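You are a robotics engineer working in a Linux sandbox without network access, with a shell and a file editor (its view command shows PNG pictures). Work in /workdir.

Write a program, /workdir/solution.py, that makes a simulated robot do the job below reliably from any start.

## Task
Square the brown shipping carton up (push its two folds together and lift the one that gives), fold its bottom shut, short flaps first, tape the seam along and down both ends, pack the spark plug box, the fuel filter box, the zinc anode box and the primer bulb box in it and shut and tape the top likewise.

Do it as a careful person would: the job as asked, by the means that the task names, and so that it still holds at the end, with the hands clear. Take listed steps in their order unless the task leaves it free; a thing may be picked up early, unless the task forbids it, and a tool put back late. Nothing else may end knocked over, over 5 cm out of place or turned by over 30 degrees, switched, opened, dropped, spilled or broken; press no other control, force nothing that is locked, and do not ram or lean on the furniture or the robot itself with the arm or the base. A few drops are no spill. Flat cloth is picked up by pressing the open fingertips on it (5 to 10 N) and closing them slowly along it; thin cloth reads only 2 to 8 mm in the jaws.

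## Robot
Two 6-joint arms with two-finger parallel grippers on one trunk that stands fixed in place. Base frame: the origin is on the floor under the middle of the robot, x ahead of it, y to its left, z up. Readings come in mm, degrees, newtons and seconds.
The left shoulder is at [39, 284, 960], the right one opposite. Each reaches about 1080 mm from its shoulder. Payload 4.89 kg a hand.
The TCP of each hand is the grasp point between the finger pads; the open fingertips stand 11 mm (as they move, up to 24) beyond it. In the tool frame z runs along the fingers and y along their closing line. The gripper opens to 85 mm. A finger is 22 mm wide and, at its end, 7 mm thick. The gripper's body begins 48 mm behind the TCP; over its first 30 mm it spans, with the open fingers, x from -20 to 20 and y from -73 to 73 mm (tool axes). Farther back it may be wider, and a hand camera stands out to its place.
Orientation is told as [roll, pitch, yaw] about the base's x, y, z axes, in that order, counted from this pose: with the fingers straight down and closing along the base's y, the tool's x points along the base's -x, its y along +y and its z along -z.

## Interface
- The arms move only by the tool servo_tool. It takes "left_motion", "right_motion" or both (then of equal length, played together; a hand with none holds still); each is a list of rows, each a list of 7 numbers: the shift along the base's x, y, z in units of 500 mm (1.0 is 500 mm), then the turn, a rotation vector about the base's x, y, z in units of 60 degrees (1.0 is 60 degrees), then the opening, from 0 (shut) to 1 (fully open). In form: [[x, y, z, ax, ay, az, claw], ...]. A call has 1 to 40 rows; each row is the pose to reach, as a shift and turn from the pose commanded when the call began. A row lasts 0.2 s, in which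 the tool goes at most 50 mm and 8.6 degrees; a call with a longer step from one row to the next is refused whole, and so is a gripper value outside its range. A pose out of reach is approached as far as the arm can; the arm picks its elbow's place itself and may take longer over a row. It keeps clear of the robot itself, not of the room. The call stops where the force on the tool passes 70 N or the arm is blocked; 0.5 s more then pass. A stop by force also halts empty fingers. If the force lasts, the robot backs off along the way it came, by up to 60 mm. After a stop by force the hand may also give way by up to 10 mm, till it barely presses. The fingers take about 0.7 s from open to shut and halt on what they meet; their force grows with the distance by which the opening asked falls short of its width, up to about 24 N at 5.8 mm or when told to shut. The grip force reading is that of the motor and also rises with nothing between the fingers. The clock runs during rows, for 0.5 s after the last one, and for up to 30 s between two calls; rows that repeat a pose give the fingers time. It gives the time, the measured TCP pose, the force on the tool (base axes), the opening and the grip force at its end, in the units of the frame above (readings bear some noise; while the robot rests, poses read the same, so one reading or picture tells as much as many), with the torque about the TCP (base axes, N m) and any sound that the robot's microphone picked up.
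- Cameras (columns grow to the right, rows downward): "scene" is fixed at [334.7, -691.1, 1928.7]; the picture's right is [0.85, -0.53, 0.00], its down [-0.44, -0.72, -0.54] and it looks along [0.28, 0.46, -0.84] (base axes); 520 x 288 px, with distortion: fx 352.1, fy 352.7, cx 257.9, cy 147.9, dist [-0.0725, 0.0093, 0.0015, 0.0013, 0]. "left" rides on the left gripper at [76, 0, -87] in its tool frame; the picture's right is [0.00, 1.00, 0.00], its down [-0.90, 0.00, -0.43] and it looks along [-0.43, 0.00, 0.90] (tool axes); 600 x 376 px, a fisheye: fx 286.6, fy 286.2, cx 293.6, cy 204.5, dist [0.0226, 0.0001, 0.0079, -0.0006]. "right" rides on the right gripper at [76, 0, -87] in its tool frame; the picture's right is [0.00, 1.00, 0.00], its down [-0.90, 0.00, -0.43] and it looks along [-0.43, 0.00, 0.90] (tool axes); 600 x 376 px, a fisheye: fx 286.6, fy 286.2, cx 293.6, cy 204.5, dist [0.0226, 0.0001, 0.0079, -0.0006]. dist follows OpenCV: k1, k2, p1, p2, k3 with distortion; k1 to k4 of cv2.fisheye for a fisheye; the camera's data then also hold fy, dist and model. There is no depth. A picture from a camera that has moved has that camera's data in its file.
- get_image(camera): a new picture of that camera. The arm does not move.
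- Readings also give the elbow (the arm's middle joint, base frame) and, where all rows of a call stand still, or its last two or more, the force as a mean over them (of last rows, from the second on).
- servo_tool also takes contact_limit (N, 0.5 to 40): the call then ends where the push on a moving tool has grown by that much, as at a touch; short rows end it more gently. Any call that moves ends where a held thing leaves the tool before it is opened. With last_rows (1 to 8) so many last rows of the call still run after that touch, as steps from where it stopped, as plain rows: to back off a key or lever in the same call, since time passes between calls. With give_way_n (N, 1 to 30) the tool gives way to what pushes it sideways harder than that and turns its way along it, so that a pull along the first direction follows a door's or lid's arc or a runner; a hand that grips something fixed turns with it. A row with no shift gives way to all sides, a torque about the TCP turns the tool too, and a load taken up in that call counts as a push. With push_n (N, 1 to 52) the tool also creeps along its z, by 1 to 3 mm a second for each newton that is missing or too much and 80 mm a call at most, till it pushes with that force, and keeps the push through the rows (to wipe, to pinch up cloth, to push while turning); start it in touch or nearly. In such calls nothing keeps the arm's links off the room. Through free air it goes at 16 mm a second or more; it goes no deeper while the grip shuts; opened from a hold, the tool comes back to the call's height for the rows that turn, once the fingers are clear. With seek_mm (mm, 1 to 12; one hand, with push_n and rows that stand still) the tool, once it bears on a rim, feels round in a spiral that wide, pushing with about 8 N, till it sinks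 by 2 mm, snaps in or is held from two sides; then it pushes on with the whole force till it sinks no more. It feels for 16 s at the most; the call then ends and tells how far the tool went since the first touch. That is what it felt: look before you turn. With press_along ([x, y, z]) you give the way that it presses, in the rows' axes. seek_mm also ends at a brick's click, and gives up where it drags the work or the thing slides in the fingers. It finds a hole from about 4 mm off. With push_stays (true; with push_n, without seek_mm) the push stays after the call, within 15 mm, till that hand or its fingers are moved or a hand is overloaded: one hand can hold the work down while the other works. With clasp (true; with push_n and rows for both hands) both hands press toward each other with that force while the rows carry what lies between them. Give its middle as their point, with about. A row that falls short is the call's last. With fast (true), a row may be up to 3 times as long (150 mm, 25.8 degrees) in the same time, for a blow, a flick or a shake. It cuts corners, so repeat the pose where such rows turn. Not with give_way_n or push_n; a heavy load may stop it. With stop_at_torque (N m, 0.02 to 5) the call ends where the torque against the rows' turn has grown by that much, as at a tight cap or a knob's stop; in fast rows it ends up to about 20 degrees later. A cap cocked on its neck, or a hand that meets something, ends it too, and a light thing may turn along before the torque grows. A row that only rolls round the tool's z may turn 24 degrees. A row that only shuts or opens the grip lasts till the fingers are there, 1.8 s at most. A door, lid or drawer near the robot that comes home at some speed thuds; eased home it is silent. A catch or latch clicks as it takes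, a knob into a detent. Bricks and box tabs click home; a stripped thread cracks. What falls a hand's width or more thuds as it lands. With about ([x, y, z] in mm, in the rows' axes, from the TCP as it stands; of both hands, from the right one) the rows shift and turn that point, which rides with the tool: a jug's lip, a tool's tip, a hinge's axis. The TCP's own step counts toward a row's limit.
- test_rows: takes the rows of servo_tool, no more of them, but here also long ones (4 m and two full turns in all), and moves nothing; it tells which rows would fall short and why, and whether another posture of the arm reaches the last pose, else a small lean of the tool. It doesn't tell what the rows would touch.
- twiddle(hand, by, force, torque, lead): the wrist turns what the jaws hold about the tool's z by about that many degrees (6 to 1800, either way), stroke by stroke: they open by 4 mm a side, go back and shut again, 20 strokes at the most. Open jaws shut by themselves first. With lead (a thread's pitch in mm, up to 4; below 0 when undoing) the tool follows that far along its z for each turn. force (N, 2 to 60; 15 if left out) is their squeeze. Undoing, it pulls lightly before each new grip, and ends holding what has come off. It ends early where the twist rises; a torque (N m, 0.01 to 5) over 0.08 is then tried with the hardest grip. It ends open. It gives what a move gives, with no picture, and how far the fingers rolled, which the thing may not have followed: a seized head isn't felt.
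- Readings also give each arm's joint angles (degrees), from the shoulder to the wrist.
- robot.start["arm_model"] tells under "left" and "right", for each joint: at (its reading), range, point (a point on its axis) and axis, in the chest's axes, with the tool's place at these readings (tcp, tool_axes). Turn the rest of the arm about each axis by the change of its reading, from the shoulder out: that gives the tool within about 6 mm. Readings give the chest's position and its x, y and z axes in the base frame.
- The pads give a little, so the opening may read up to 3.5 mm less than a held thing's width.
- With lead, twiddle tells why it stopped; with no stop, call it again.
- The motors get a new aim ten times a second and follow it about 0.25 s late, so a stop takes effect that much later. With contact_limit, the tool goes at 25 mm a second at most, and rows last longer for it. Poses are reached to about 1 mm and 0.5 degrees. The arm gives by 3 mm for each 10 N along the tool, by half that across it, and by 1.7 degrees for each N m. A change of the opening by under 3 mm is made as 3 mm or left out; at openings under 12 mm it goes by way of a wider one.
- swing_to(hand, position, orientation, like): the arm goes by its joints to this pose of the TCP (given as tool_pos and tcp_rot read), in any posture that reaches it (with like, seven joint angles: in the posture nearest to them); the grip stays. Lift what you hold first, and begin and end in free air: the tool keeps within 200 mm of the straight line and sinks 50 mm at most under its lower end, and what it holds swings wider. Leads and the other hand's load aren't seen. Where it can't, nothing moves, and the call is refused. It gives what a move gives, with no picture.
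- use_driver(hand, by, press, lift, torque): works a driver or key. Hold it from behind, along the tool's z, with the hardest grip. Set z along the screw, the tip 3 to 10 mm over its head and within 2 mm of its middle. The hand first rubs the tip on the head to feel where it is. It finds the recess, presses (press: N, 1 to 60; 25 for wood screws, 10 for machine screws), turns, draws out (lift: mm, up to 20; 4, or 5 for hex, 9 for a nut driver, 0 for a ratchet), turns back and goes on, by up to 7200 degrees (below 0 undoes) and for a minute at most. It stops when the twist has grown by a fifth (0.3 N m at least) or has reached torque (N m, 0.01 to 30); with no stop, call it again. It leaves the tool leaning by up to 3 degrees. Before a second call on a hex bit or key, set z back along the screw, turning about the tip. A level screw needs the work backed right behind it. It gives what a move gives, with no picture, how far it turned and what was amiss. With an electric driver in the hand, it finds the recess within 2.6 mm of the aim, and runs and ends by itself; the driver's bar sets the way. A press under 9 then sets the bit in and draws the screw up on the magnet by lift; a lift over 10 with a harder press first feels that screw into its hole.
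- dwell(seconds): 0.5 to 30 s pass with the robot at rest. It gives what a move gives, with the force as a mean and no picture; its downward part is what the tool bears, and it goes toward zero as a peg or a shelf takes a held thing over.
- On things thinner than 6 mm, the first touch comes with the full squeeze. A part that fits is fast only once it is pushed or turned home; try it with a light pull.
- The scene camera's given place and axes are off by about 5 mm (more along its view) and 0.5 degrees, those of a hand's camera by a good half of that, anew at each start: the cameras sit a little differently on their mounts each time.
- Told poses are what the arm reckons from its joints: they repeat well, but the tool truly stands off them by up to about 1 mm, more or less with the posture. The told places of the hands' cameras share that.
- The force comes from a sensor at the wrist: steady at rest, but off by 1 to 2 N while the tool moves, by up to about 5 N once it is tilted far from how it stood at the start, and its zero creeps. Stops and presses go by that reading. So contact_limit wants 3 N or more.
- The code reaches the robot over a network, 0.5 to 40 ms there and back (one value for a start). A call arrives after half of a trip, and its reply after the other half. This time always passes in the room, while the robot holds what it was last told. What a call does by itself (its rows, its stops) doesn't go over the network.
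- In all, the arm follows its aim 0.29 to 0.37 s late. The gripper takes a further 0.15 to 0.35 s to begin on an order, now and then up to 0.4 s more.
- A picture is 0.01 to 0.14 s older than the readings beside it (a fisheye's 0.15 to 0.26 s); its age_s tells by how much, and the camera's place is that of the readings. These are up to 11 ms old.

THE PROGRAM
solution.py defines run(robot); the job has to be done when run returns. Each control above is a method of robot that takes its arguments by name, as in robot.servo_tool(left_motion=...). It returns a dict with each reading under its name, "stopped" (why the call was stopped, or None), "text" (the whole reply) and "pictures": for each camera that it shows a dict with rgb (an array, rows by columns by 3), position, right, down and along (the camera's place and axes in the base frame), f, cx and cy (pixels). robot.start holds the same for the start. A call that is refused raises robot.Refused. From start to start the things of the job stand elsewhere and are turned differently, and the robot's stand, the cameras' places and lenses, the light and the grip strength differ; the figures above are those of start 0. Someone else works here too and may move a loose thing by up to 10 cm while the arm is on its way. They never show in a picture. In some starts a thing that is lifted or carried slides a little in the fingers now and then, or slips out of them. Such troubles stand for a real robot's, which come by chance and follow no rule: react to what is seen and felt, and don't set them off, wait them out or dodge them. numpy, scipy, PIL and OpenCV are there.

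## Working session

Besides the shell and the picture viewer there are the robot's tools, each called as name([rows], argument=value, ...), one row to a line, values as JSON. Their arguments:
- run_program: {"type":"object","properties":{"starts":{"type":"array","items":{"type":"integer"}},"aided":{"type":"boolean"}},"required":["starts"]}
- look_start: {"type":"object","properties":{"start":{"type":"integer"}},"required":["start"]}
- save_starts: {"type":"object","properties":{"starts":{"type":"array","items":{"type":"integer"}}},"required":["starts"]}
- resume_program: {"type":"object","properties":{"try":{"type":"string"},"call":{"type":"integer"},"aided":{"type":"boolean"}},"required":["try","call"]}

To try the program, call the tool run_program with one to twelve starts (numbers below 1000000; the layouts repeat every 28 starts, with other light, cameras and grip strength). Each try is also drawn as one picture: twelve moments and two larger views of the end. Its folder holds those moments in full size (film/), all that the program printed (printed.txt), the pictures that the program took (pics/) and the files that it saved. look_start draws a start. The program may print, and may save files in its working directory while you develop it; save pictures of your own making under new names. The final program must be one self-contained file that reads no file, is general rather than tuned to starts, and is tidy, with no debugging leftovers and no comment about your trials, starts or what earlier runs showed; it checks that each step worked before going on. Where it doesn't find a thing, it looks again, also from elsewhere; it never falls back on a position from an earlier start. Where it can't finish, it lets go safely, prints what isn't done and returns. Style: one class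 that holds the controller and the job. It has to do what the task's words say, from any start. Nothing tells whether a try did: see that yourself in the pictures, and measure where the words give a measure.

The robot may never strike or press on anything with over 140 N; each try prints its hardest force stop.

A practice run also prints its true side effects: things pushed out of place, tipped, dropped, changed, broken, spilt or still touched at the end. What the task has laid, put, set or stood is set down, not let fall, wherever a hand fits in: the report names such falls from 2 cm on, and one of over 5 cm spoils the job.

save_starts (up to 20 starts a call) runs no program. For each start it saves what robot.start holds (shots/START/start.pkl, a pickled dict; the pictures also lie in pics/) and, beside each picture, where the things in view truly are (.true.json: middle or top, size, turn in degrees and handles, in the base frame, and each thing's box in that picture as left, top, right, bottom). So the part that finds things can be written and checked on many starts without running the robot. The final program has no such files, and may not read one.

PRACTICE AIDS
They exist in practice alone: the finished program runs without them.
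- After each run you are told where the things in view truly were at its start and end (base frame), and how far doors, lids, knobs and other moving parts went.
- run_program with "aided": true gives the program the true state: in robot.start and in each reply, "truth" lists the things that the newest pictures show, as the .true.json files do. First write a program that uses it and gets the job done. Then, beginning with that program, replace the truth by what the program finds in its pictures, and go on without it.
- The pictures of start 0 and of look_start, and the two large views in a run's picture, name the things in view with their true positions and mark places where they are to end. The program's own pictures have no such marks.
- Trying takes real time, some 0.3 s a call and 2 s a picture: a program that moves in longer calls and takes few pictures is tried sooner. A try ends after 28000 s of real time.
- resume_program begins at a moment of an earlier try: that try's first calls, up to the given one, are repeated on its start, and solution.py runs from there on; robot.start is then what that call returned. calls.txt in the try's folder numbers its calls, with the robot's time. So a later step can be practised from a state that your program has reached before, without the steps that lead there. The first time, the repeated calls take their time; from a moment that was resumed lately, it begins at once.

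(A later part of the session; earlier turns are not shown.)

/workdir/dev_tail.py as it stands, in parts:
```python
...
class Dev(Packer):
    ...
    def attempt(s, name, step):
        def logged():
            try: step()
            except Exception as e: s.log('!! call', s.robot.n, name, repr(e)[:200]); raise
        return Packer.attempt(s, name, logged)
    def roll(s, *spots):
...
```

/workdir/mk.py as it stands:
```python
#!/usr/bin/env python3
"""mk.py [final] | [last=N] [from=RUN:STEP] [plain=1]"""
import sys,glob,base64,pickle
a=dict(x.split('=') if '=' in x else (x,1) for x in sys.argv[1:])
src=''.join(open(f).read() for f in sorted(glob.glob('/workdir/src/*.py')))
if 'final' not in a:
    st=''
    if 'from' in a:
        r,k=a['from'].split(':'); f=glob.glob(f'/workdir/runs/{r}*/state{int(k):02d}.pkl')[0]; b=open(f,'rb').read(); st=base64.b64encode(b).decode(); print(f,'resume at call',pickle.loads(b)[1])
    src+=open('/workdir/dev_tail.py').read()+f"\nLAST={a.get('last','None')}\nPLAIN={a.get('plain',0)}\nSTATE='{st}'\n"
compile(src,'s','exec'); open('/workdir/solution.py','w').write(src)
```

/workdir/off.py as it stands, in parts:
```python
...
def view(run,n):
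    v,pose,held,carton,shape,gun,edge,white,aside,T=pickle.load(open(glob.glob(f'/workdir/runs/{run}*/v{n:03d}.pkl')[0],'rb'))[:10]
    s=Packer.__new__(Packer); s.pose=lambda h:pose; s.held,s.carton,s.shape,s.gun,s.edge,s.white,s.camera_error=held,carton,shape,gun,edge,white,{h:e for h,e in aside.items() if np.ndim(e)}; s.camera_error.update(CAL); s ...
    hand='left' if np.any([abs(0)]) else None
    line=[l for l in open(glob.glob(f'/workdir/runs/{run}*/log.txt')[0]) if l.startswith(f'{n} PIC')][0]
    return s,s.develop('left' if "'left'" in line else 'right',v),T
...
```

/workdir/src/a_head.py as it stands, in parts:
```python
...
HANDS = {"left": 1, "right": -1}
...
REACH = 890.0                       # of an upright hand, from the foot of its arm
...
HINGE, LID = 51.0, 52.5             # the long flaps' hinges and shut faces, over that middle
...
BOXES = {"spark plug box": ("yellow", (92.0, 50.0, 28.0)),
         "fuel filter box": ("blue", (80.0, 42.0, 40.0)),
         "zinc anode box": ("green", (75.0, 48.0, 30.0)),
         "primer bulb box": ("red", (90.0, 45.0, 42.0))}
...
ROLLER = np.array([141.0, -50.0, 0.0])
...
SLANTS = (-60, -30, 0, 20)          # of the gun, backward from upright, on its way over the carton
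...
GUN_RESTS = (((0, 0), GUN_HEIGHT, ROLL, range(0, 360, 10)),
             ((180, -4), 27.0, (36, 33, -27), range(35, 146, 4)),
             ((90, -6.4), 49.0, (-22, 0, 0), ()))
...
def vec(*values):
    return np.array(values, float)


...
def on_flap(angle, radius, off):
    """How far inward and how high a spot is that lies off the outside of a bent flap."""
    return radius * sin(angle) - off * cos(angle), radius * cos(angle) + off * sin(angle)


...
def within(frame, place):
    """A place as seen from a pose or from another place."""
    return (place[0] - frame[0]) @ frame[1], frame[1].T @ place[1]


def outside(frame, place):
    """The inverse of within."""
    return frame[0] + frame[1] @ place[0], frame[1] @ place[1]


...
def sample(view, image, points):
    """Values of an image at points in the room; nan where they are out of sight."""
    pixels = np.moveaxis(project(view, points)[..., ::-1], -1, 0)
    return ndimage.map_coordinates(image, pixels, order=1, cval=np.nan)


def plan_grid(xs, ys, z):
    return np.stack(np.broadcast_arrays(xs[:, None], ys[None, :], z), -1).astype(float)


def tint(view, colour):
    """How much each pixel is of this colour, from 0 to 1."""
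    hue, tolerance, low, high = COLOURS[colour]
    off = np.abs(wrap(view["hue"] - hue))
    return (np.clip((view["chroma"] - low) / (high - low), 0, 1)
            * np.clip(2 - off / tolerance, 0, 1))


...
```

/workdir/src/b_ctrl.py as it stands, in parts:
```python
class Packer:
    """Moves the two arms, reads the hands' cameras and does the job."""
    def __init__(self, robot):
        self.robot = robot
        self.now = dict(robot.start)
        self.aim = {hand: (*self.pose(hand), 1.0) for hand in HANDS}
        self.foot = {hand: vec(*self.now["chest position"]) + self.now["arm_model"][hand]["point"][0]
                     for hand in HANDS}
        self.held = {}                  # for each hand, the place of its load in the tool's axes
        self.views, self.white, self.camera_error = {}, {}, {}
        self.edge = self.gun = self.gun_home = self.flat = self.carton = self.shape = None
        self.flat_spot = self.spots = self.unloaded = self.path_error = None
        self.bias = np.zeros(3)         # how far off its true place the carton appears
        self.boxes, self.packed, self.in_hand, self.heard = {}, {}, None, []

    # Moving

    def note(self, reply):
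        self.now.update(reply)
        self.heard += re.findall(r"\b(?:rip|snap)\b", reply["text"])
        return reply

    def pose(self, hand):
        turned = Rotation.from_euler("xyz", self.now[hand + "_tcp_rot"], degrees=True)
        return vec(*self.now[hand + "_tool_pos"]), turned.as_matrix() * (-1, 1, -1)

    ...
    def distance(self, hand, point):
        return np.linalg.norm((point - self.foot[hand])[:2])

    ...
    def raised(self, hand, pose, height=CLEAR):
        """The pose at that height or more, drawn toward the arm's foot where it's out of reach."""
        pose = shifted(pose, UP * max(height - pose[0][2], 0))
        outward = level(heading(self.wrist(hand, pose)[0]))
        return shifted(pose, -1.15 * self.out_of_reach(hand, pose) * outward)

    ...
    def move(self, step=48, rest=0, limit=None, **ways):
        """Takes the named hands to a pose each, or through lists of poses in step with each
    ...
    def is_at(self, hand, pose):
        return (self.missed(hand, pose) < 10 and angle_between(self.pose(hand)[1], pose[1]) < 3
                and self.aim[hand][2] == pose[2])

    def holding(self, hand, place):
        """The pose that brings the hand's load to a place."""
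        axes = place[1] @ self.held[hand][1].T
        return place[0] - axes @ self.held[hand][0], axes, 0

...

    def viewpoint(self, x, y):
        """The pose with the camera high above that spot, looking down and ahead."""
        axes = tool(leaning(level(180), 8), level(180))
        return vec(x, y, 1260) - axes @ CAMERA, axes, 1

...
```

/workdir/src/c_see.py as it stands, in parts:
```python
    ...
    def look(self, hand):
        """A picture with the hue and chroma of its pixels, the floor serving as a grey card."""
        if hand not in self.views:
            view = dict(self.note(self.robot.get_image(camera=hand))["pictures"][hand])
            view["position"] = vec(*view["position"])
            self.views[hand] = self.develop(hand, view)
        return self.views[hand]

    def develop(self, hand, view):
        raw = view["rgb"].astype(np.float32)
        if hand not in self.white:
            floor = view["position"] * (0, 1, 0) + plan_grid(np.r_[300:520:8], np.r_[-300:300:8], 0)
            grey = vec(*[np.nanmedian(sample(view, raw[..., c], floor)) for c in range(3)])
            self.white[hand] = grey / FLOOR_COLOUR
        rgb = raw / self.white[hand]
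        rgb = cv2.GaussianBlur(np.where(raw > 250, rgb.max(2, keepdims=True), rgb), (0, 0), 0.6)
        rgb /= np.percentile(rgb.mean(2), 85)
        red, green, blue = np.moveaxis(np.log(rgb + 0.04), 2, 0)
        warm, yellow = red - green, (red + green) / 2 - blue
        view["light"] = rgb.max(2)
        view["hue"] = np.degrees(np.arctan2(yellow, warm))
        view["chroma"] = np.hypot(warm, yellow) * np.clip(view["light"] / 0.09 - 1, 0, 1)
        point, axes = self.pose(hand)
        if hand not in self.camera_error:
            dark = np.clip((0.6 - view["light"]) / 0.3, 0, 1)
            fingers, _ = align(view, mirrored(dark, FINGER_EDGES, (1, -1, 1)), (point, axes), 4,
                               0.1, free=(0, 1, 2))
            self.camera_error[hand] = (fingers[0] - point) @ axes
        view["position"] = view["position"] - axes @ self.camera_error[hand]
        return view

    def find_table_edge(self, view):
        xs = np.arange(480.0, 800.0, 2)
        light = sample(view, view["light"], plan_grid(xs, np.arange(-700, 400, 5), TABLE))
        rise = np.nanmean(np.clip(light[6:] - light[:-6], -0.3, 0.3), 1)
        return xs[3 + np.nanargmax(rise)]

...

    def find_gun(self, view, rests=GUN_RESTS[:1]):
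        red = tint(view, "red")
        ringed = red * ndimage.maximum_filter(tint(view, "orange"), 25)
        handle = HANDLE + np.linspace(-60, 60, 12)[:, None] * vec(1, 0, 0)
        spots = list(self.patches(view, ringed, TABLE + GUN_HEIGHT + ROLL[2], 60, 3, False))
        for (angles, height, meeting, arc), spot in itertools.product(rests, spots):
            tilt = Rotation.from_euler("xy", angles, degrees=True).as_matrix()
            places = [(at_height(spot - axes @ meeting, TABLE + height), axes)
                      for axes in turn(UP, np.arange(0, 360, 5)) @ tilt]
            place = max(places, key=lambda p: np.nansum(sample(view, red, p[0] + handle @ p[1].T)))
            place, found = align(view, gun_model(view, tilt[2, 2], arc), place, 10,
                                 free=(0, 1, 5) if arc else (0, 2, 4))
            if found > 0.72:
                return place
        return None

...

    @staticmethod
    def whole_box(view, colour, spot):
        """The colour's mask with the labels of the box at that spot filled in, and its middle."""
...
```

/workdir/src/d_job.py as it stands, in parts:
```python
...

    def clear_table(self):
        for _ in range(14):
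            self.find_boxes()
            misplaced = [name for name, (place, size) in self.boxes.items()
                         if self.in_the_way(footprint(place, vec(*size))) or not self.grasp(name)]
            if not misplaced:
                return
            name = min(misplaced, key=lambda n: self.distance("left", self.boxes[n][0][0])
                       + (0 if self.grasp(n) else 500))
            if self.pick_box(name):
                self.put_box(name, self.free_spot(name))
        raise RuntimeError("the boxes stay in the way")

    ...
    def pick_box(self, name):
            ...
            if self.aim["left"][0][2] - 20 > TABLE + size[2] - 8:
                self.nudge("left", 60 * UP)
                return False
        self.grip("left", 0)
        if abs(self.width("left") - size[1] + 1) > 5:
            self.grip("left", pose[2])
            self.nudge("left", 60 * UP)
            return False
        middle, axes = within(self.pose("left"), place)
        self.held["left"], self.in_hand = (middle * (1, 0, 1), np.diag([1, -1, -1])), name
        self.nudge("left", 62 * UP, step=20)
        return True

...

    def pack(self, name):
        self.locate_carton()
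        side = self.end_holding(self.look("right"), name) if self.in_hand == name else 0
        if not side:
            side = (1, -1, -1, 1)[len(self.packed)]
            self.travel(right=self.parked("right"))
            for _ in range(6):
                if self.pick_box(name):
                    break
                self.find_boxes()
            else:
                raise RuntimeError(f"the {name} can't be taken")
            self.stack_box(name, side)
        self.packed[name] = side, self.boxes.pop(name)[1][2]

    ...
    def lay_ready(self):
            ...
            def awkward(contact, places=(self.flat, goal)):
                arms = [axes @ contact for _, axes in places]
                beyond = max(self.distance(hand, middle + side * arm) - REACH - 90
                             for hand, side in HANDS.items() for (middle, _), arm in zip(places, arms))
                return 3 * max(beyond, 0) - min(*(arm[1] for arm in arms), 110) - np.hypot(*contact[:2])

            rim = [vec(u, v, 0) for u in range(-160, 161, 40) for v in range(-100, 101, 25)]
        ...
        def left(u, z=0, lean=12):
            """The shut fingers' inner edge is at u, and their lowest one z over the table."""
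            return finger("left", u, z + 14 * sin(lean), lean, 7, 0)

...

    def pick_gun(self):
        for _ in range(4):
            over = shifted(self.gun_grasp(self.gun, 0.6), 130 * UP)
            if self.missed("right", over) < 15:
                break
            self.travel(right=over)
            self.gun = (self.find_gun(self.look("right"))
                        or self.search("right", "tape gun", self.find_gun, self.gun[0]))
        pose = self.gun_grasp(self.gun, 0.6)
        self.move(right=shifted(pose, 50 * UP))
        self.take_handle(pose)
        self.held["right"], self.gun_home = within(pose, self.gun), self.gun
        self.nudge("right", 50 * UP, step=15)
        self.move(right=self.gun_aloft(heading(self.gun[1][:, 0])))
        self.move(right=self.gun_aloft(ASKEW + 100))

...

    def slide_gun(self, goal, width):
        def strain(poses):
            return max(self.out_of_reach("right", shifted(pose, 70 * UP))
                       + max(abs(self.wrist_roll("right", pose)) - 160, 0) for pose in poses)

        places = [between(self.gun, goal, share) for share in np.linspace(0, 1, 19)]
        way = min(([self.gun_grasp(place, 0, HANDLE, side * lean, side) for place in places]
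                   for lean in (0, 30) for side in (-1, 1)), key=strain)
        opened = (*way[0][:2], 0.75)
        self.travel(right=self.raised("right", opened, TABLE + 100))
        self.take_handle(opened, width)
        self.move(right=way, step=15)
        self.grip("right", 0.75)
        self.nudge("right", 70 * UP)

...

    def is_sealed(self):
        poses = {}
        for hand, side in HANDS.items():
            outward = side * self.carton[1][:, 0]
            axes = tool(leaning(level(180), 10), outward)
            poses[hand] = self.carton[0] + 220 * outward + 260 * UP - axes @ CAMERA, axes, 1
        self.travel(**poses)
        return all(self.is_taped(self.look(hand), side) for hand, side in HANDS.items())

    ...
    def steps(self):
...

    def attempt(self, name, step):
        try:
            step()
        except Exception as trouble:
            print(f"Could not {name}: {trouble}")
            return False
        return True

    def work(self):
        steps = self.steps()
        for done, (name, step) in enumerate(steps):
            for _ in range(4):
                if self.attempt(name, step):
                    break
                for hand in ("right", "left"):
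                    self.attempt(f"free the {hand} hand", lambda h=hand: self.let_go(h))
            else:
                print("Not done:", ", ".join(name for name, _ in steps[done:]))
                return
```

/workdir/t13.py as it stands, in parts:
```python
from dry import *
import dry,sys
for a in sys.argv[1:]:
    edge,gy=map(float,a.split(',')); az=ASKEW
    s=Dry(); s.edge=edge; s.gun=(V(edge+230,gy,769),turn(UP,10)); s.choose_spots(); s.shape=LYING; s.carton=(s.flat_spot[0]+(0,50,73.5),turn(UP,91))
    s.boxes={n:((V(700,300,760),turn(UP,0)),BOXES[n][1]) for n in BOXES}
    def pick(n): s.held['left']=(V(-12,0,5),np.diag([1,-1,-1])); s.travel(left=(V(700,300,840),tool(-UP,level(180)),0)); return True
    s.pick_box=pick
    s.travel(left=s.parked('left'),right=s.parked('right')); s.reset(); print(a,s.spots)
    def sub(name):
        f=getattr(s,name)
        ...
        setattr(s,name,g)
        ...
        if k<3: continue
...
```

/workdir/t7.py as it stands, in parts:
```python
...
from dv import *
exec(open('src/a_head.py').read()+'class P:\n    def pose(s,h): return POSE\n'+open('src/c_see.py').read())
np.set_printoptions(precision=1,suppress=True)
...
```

View /workdir/o.png

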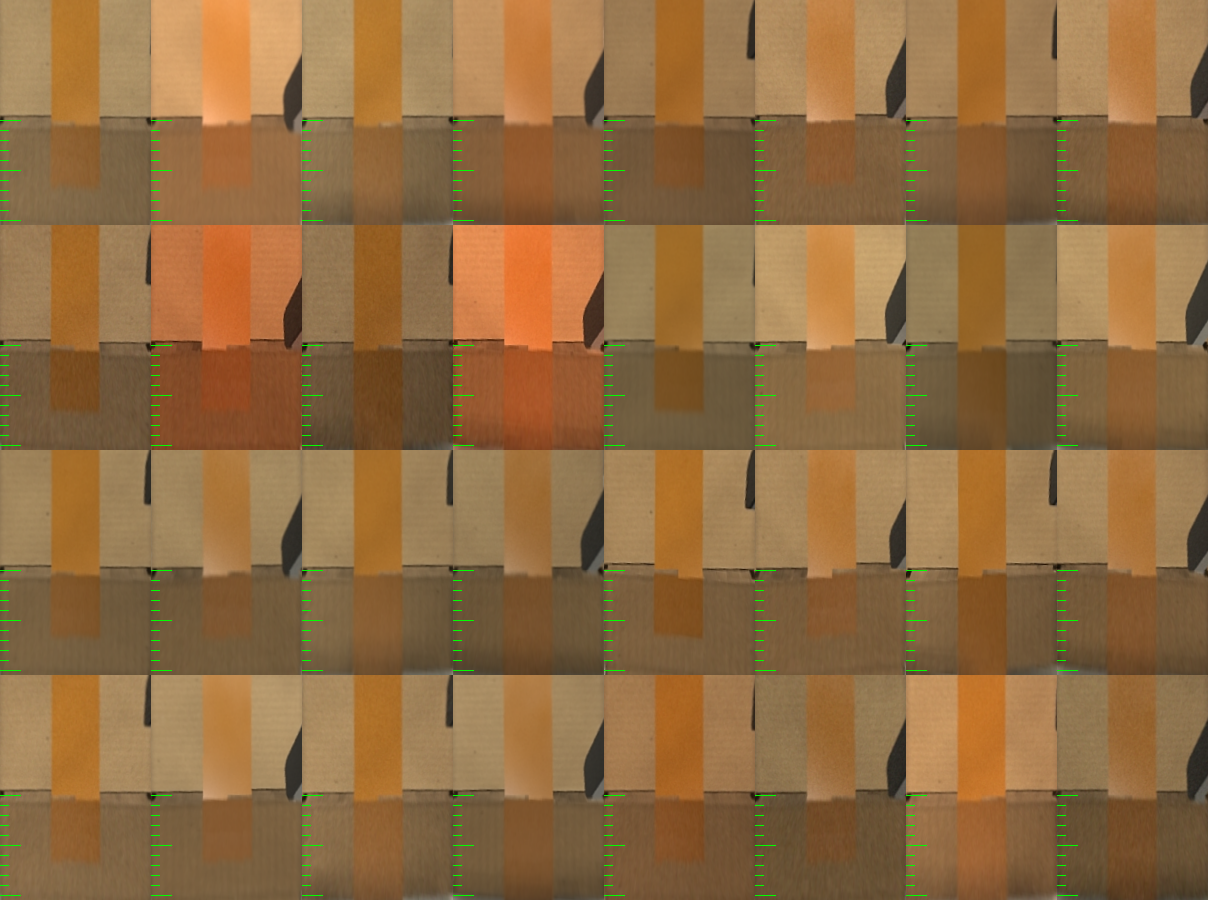

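```bash
cd /workdir; for d in runs/051*/; do python3 - $d <<'E'
import sys,re,numpy as np
L=open(sys.argv[1]+'log.txt').read().split('\n'); sn=[]; mx=[]
for i,l in enumerate(L):
    if 'snap' in l: sn.append(l.split()[2].split('>')[-1]+re.sub(r'\s+',' ',L[i+1][7:36]).split(']')[0][-6:])
    F=re.findall(r' F ([-\d.]+),([-\d.]+),([-\d.]+)',l)
    if F: mx.append((round(max(np.linalg.norm(np.array(f,float)) for f in F)),l.split()[2].split('>')[-1]))
th=[l.split()[0]+':'+l.split()[2].split('>')[-1] for l in L if 'thud' in l]
print(sys.argv[1][9:],sn,sorted(mx)[-1:],'thud',th,'gun',[l.split()[3] for l in L if l.startswith('   gun')])
E
done; sed -n '/-- pack the primer/,/== step/p' runs/051_start5/log.txt | cut -c1-125 | sed 's/ R [^|]*|.*//' | head -40
```

```text
start0/ ['roll:1168 -40. ', 'roll:1168 -40. '] [(17, 'sweep:899')] thud [] gun ['0.2', '0.3', '0.3', '0.2', '0.2', '0.5', '0.5', '0.4']
start1/ ['roll:1168 -45. ', 'roll:1168 -40. '] [(19, 'lower:415')] thud [] gun ['1.4', '2.3', '2.4', '2.4', '0.9', '1.6', '1.9', '1.6']
start21/ ['roll:1168 -40. ', 'roll:1168 -40. '] [(21, 'drag:700')] thud [] gun ['0.1', '0.3', '0.5', '0.4', '1.4', '1.1', '1.1', '1.3']
start3/ ['roll:1168 -40. ', 'roll:1168 -40. '] [(20, 'put_gun_back:1072')] thud [] gun ['0.2', '0.2', '0.3', '0.2', '0.0', '0.3', '0.3', '0.3']
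start5/ ['roll:1168 -40. ', 'roll:1168 -40. '] [(17, 'sweep:899')] thud [] gun ['0.8', '0.8', '0.6', '0.5', '0.1', '0.1', '0.2', '0.3']
start6/ ['roll:1168 -40. ', 'roll:1168 -40. '] [(19, 'sweep:899')] thud [] gun ['0.3', '0.7', '0.5', '0.6', '0.4', '0.7', '0.7', '0.9']
start7/ ['roll:1168 -40. ', 'roll:1168 -45. '] [(18, 'press:427')] thud [] gun ['0.2', '1.3', '1.3', '1.2', '0.2', '0.3', '0.1', '0.4']
start8/ ['roll:1168 -40. ', 'roll:1168 -40. '] [(17, 'put_gun_back:1072')] thud [] gun ['0.2', '0.7', '0.6', '0.2', '0.2', '0.5', '0.3', '0.4']
-- pack the primer bulb box
242 t584 locate_carton:878>travel:433 L 627,400,1184 F -0.4,-0.4,0.6 g85
243 PIC ['right'] locate_carton:880>search:615
   carton (array([ 725.2, -140.9,  792.5]), np.float64(91.6)) expected [ 725.  -140.9  792.5] 803,-139,792 -89.0 90 W89 B90,9
244 t587 pack:773>travel:433 L 627,400,1184 F -0.8,-0.5,0.3 g85
245 t590 pick_box:732>travel:433 L 878,124,880 F -0.9,-0.4,0.0 g61
246 PIC ['left'] pack:775>pick_box:733
    primer bulb box (array([887.1, 114.4, 761. ]), np.float64(132.7), (90.0, 45.0, 42.0)) [887.0, 115.0, 761.0] 133.0
247 t592 pack:775>pick_box:739 L 879,124,827 F -0.9,0.8,1.0 g61
248 t595 pack:775>pick_box:740 L 879,123,777 F -1.5,0.0,0.5 g61
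249 t597 pick_box:745>grip:411 L 879,123,777 F -1.7,0.1,0.7 g0
250 t599 pick_box:747>grip:411 L 879,123,777 F -1.4,0.3,0.2 g61
251 t600 pack:775>pick_box:748 L 879,124,837 F -0.9,-0.4,-0.6 g61
252 t604 search:614>travel:433 L 697,130,1184 F -0.8,-0.5,0.8 g85
253 PIC ['left'] find_boxes:671>search:615
    primer bulb box (array([973.6, 107. , 761. ]), np.float64(136.4), (90.0, 45.0, 42.0)) [975.0, 108.0, 761.0] 136.0
254 t608 drag:695>travel:433 L 965,110,866 F -0.3,-0.4,1.1 g0
255 t611 pick_box:727>drag:697 L 965,110,810 F -1.5,0.0,1.0 g0
256 t612 drag:699>press:427 L 965,110,808 F -0.8,0.2,0.8 g0
257 t614 drag:699>press:427 L 965,110,806 F -0.4,-0.2,1.1 g0
258 t614 drag:699>press:427 L 965,110,806 F -0.9,0.2,3.9 g0
259 t618 pick_box:727>drag:700 L 877,152,806 F 1.1,-0.9,4.5 g0
260 t619 pick_box:727>drag:702 L 877,153,864 F -0.9,-0.2,0.0 g0
261 t624 search:614>travel:433 L 697,130,1185 F 0.3,-0.4,-0.3 g85
262 PIC ['left'] find_boxes:671>search:615
    primer bulb box (array([897.7, 144.7, 761. ]), np.float64(135.3), (90.0, 45.0, 42.0)) [898.0, 145.0, 761.0] 135.0
263 t627 pick_box:732>travel:433 L 889,154,879 F -1.0,0.1,0.0 g61
264 PIC ['left'] pack:775>pick_box:733
    primer bulb box (array([898.7, 144.9, 761. ]), np.float64(135.1), (90.0, 45.0, 42.0)) [898.0, 145.0, 761.0] 135.0
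265 t628 pack:775>pick_box:739 L 890,153,827 F -1.2,0.0,0.2 g61
266 t631 pack:775>pick_box:740 L 890,154,778 F -0.7,-1.4,1.0 g61
267 t633 pick_box:745>grip:411 L 890,154,777 F -0.7,-0.6,0.4 g44
268 t635 pack:775>pick_box:752 L 890,154,839 F -1.4,-0.5,-1.0 g44
269 t640 pack:780>stack_box:792 L 724,-103,970 F -0.7,0.1,-0.3 g44
270 t646 pack:780>stack_box:793 L 724,-104,825 F -0.8,-0.2,-0.2 g44
271 t648 set_down:763>lower:415 L 724,-104,812 F -1.0,0.0,0.9 g44
272 t650 set_down:766>grip:411 L 724,-104,812 F -0.9,-0.2,0.0 g54
273 t652 pack:780>stack_box:799 L 724,-103,969 F -1.6,0.0,0.0 g54
274 t653 pack:780>stack_box:800 L 664,-23,1039 F -1.7,-0.4,-0.4 g54
== step 13 call 274 t 653.1
```

```bash
cd /workdir; cat > t28.py <<'E'
from off import *
import sys,os
for d in sorted(glob.glob(f'runs/{sys.argv[1]}*/')):
    run=os.path.basename(d[:-1]); L=open(d+'log.txt').read().split('\n'); on=False; out=[]
    for l in L:
        if l.startswith('== step') and 9<=int(l.split()[2])<=13: on=True
        if on and "PIC ['right']" in l:
            on=False; s,v,T=view(run,int(l.split()[0])); r=[]
            spots=plan_grid(np.arange(-100,101,4),np.arange(-64,65,4),0)
            for name in BOXES:
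                seen=sample(v,tint(v,BOXES[name][0]),s.carton[0]+spots@s.carton[1].T); r.append(int((seen>0.5).sum()))
            out.append(','.join(map(str,r)))
    print(run[4:],' | '.join(out))
E
python3 t28.py 051; python3 t28.py 042
```

```text
start0 200,0,0,0 | 201,102,0,0 | 207,2,115,0 | 57,1,111,207
start1 203,0,0,0 | 212,141,0,0 | 197,0,117,0 | 48,0,112,214
start21 0,0,0,0 | 173,0,0,0 | 196,116,0,0 | 180,0,114,0 | 44,0,113,210
start3 186,0,0,0 | 198,119,0,0 | 193,5,128,0 | 41,0,127,224
start5 174,0,0,0 | 173,125,0,0 | 181,4,131,0 | 46,1,130,195
start6 183,0,0,0 | 205,126,0,0 | 188,11,123,0 | 30,2,117,211
start7 201,0,0,0 | 208,112,0,0 | 201,8,131,0 | 62,8,132,203
start8 182,0,0,0 | 190,129,0,0 | 187,0,144,0 | 50,0,142,217
start13 194,0,0,0 | 203,119,0,0 | 203,1,120,0 | 69,0,117,212Traceback (most recent call last):
  File "/workdir/t28.py", line 8, in <module>
    on=False; s,v,T=view(run,int(l.split()[0])); r=[]
                    ~~~~^^^^^^^^^^^^^^^^^^^^^^^
  File "/workdir/off.py", line 10, in view
    line=[l for l in open(glob.glob(f'/workdir/runs/{run}*/log.txt')[0]) if l.startswith(f'{n} PIC')][0]
         ~~~~~~~~~~~~~~~~~~~~~~~~~~~~~~~~~~~~~~~~~~~~~~~~~~~~~~~~~~~~~~~~~~~~~~~~~~~~~~~~~~~~~~~~~~~~^^^
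IndexError: list index out of range
```

```bash
cd /workdir; ./mk.py final; awk 'length>100 {print NR": "$0}' solution.py; python3 - <<'E'
import ast,re
src=open('solution.py').read(); t=ast.parse(src)
names=[n.name for n in ast.walk(t) if isinstance(n,ast.FunctionDef)]+[x.id for n in t.body if isinstance(n,ast.Assign) for y in n.targets for x in ast.walk(y) if isinstance(x,ast.Name)]
print([n for n in names if len(re.findall(r'\b'+n+r'\b',src))<2])
at=set(re.findall(r'self\.(\w+)',src)); print([a for a in at if len(re.findall(r'\b'+a+r'\b',src))<3 and a not in names])
for f in ast.walk(t):
    if isinstance(f,ast.FunctionDef):
        st={n.id for n in ast.walk(f) if isinstance(n,ast.Name) and isinstance(n.ctx,ast.Store)}|{a.arg for a in f.args.args}
        ld={n.id for n in ast.walk(f) if isinstance(n,ast.Name) and isinstance(n.ctx,ast.Load)}
        if st-ld-{'_'}: print(f.name,st-ld-{'_'})
print([f.name for f in ast.walk(t) if isinstance(f,ast.FunctionDef) and not ast.get_docstring(f) and f.end_lineno-f.lineno>8])
E
```

```text
284:         self.foot = {hand: vec(*self.now["chest position"]) + self.now["arm_model"][hand]["point"][0]
433:         self.move(rest=1, **{hand: [self.raised(hand, self.aim[hand]), self.raised(hand, goal), goal]
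561:         spots = vec(*[[(side * u, v, z) for v in (-10, -5, 5, 10, -55, -45, 45, 55)] for u, z in path])
817:                              for hand, side in HANDS.items() for (middle, _), arm in zip(places, arms))
818:                 return 3 * max(beyond, 0) - min(*(arm[1] for arm in arms), 110) - np.hypot(*contact[:2])
964:         self.move(left=[left(110 - d, 0, z - 3.5) for d, z in (on_flap(a, 44, 10.5) for a in angles)],
1147:         return self.holding("right", outside(self.carton, (vec(u, 0, z + LID) - axes @ ROLLER, axes)))
['__init__']
[]
viewpoint {'self'}
find_table_edge {'self'}
pick_box {'axes'}
attempt {'self'}
['__init__', 'develop', 'find_gun', 'clear_table', 'pack', 'pick_gun', 'put_gun_back', 'slide_gun', 'seal', 'steps', 'work']
```

```bash
cd /workdir; cp -r src src_051; python3 - <<'E'
def sub(f, a, b):
    s=open(f).read(); assert s.count(a)==1,(f,a,s.count(a)); open(f,'w').write(s.replace(a,b))
A,B,C,J=['src/'+n for n in ('a_head.py','b_ctrl.py','c_see.py','d_job.py')]
s=open(A).read(); holder=A if 'self.foot = {' in s else B
sub(holder,'''        self.foot = {hand: vec(*self.now["chest position"]) + self.now["arm_model"][hand]["point"][0]
                     for hand in HANDS}
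''','''        chest, arms = vec(*self.now["chest position"]), self.now["arm_model"]
        self.foot = {hand: chest + arms[hand]["point"][0] for hand in HANDS}
''')
s=open(holder).read(); a=s.index('        self.held = {}  '); b=s.index('    # Moving')
s=s[:a]+'''        self.held = {}                  # for each hand, the place of its load in the tool's axes
        self.heard = []                 # sounds of the tape
        self.views, self.white, self.camera_error = {}, {}, {}
        self.edge = None                # the x of the table's near edge
        self.flat = self.flat_spot = None       # where the flat carton is, and where it is squared
        self.carton = self.shape = None         # the opened carton
        self.spots = None               # its work spots, by the heading of its seam
        self.bias = np.zeros(3)         # how far off its true place it appears
        self.boxes = {}                 # place and size of each box on the table
        self.packed = {}                # end of the carton and height of each box in it
        self.lifted = None              # the box that was lifted last
        self.gun = None
        self.gun_home = None            # set while the gun is away from its place
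        self.unloaded = None            # force readings with the gun in free air, for the SLANTS
        self.path_error = None          # how far off the card is from where the roller expects it

'''+s[b:]; open(holder,'w').write(s)
s=open(J).read().replace('self.in_hand','self.lifted'); open(J,'w').write(s)
sub(B,'''        self.move(rest=1, **{hand: [self.raised(hand, self.aim[hand]), self.raised(hand, goal), goal]
                             for hand, goal in goals.items() if not self.is_at(hand, goal)})
''','''        ways = {hand: [self.raised(hand, self.aim[hand]), self.raised(hand, goal), goal]
                for hand, goal in goals.items() if not self.is_at(hand, goal)}
        self.move(rest=1, **ways)
''')
sub(B,'''    def viewpoint(self, x, y):''','''    @staticmethod
    def viewpoint(x, y):''')
sub(C,'''    def find_table_edge(self, view):''','''    @staticmethod
    def find_table_edge(view):''')
sub(C,'''        spots = vec(*[[(side * u, v, z) for v in (-10, -5, 5, 10, -55, -45, 45, 55)] for u, z in path])
''','''        on_tape, on_card = (-10, -5, 5, 10), (-55, -45, 45, 55)
        spots = vec(*[[(side * u, v, z) for v in on_tape + on_card] for u, z in path])
''')
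sub(C,'''        """A picture with the hue and chroma of its pixels, the floor serving as a grey card."""
''','''        """A picture from the hand's camera; a new one if anything has moved since the last."""
''')
sub(C,'''    def develop(self, hand, view):
''','''    def develop(self, hand, view):
        """Adds the hue and chroma of the pixels, the floor serving as a grey card, and corrects
        the camera's place by where the open fingers appear."""
''')
sub(C,'''    def find_gun(self, view, rests=GUN_RESTS[:1]):
''','''    def find_gun(self, view, rests=GUN_RESTS[:1]):
        """Looks for red beside the tape's orange, and fits the gun there in each of the rests."""
''')
sub(J,'''                beyond = max(self.distance(hand, middle + side * arm) - REACH - 90
                             for hand, side in HANDS.items() for (middle, _), arm in zip(places, arms))
                return 3 * max(beyond, 0) - min(*(arm[1] for arm in arms), 110) - np.hypot(*contact[:2])
''','''                farthest = max(self.distance(hand, place[0] + side * arm)
                               for hand, side in HANDS.items() for place, arm in zip(places, arms))
                apart = min(*(arm[1] for arm in arms), 110)
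                return 3 * max(farthest - REACH - 90, 0) - apart - np.hypot(*contact[:2])
''')
sub(J,'''        self.move(left=[left(110 - d, 0, z - 3.5) for d, z in (on_flap(a, 44, 10.5) for a in angles)],
''','''        self.move(left=[left(110 - d, 0, z - 3.5)
                        for d, z in (on_flap(a, 44, 10.5) for a in angles)],
''')
sub(J,'''        return self.holding("right", outside(self.carton, (vec(u, 0, z + LID) - axes @ ROLLER, axes)))
''','''        middle = vec(u, 0, z + LID) - axes @ ROLLER
        return self.holding("right", outside(self.carton, (middle, axes)))
''')
sub(J,'''        middle, axes = within(self.pose("left"), place)
        self.held["left"], self.lifted = (middle * (1, 0, 1), np.diag([1, -1, -1])), name
''','''        middle = within(self.pose("left"), place)[0] * (1, 0, 1)
        self.held["left"], self.lifted = (middle, np.diag([1, -1, -1])), name
''')
sub(J,'''    def clear_table(self):
''','''    def clear_table(self):
        """Moves the boxes that are in the carton's way, or that couldn't be taken later."""
''')
sub(J,'''    def pack(self, name):
''','''    def pack(self, name):
        """Puts a box into the carton, unless it has slipped out of the hand and fallen in."""
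''')
sub(J,'''    def pick_gun(self):
''','''    def pick_gun(self):
        """Takes the gun after a close look, and swings it round toward the carton."""
''')
sub(J,'''    def slide_gun(self, goal, width):
''','''    def slide_gun(self, goal, width):
        """Takes the gun by its handle, which is that wide as it lies, and slides it to a place."""
''')
sub(J,'''    def is_sealed(self):
''','''    def is_sealed(self):
        """Looks at the tape from both ends of the carton."""
''')
sub(J,'''    def attempt(self, name, step):''','''    @staticmethod
    def attempt(name, step):''')
sub(J,'''print(f"Could not {name}: {trouble}")''','''print(f"Trouble while trying to {name}: {trouble}")''')
sub(J,'''    def work(self):
''','''    def work(self):
        """Takes the steps in order. After trouble it frees the hands and begins the step anew."""
''')
sub(J,'''                print("Not done:", ", ".join(name for name, _ in steps[done:]))
                return
''','''                print("Not done:", ", ".join(name for name, _ in steps[done:]))
                return
        print("The carton is packed and taped.")
''')
sub('dev_tail.py','return Packer.attempt(s, name, logged)','return Packer.attempt(name, logged)')
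E
./mk.py final; awk 'length>100 {print NR": "$0}' solution.py; grep -n "in_hand" *.py src/*.py | grep -v '^t[0-9]\|^solution' ; python3 t13.py 620,-520 2>&1 | tail -12 | cut -c1-130; sed -n 1,60p t22.py | head -30
```

```text
     put_gun_b clr 189 w3 fin put_g:1088      L 175 put_g:1088  R 59 put_g:1088   roll 153 r put_g:1090  sing 52 l put_g:1088  
     is_sealed clr 144 w3 w2 is_se:1256       L 146 is_se:1256  R 97 is_se:1256   roll 151 r is_se:1256  sing 52 l is_se:1256  
   6 turn the  clr 145 w3 w2 locat:897        L 161 locat:897   R 88 carry:937    roll 169 r carry:936   sing 43 r carry:944   
   9 pack the  clr 227 cam fin stack:810      L 40 stack:810    R 143 pack:791    roll 120 l stack:817   sing 88 l pack:791    
  10 pack the  clr 185 w3 fin stack:811       L 14 stack:811    R 143 locat:897   roll 117 l locat:897   sing 88 l locat:897   
     fold_shut clr 34 fin w3 fold_:1001       L 203 fold_:1018  R 89 fold_:1018   roll 57 l fold_:1012   sing 62 l fold_:1012  
     pick_gun  clr 225 w3 fin pick_:1065      L 268 pick_:1065  R 94 pick_:1073   roll 153 r pick_:1073  sing 59 r pick_:1065  
     tape      clr 58 w2 fin tape:1247        L 180 hold_:1176  R 127 tape:1220   roll 124 l tape:1247   sing 42 r tape:1220   
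     put_gun_b clr 205 w3 fin put_g:1088      L 187 put_g:1088  R 59 put_g:1088   roll 153 r put_g:1090  sing 52 l put_g:1088  
     is_sealed clr 144 w3 w2 is_se:1256       L 151 is_se:1256  R 93 is_se:1256   roll 151 r is_se:1256  sing 52 l is_se:1256  
     fold_shut clr 40 w3 w2 fold_:1032        L 175 locat:897   R 78 fold_:1025   roll 129 r locat:897   sing 77 l fold_:1024  
  15 clear the clr 160 w3 fin <lamb:1301      L 203 <lamb:1301  R 165 <lamb:1301  roll 17 l <lamb:1301   sing 79 l <lamb:1301  
from off import *
from dv import load,truth
import sys,json
CAMR=np.array([[0,1,0],[-.9026,0,-.4304],[-.4304,0,.9026]]).T
def go(k):
    T=truth(k); out=[]
    for h in HANDS:
        v=load(f'shots/{k}/pics/000_{h}.png'); v['position']=vec(*v['position']); R=np.array([v['right'],v['down'],v['along']]).T@CAMR.T; P=(v['position']-R@CAMERA,R)
        s=Packer.__new__(Packer); s.pose=lambda h:P; s.white={}; s.camera_error={}; s.gun=None; v=s.develop('x',v); s.edge=s.find_table_edge(v) if h=='left' else edge; edge=s.edge
        if h=='left':
            for n in BOXES:
                r=s.find_box(v,n); out.append((k,n,None if r is None else (np.linalg.norm(r[0][0]-T[n]['centre']),abs(wrap(heading(r[0][1][:,0])-T[n]['yaw'],180)))))
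        else:
            r=s.find_gun(v); t=T.get('red tape gun')
            if t: out.append((k,'gun',None if r is None else (np.linalg.norm(r[0]-t['centre']),abs(wrap(heading(r[1][:,0])-t['yaw'])))))
            r=s.find_flat_carton(v); t=T.get('brown shipping carton')
            if t: out.append((k,'flat',None if r is None else (np.linalg.norm(r[0]+75*r[1][:,0]-t['centre']),abs(wrap(heading(r[1][:,0])-t['yaw']-180)))))
    return out
from multiprocessing import Pool
O=sum(Pool(2).map(go,[*range(28),*range(100,140)]),[])
for n in [*BOXES,'gun','flat']:
    a=[o for o in O if o[1]==n]; e=np.array([o[2] for o in a if o[2]]); print(n,len(a),'none',[o[0] for o in a if not o[2]],'median',np.median(e,0),'bad',[(o[0],int(o[2][0]),int(o[2][1])) for o in a if o[2] and (o[2][0]>12 or o[2][1]>6)])
```

```bash
cd /workdir; cp solution.py final_052.py
```

```text
(no output)
```

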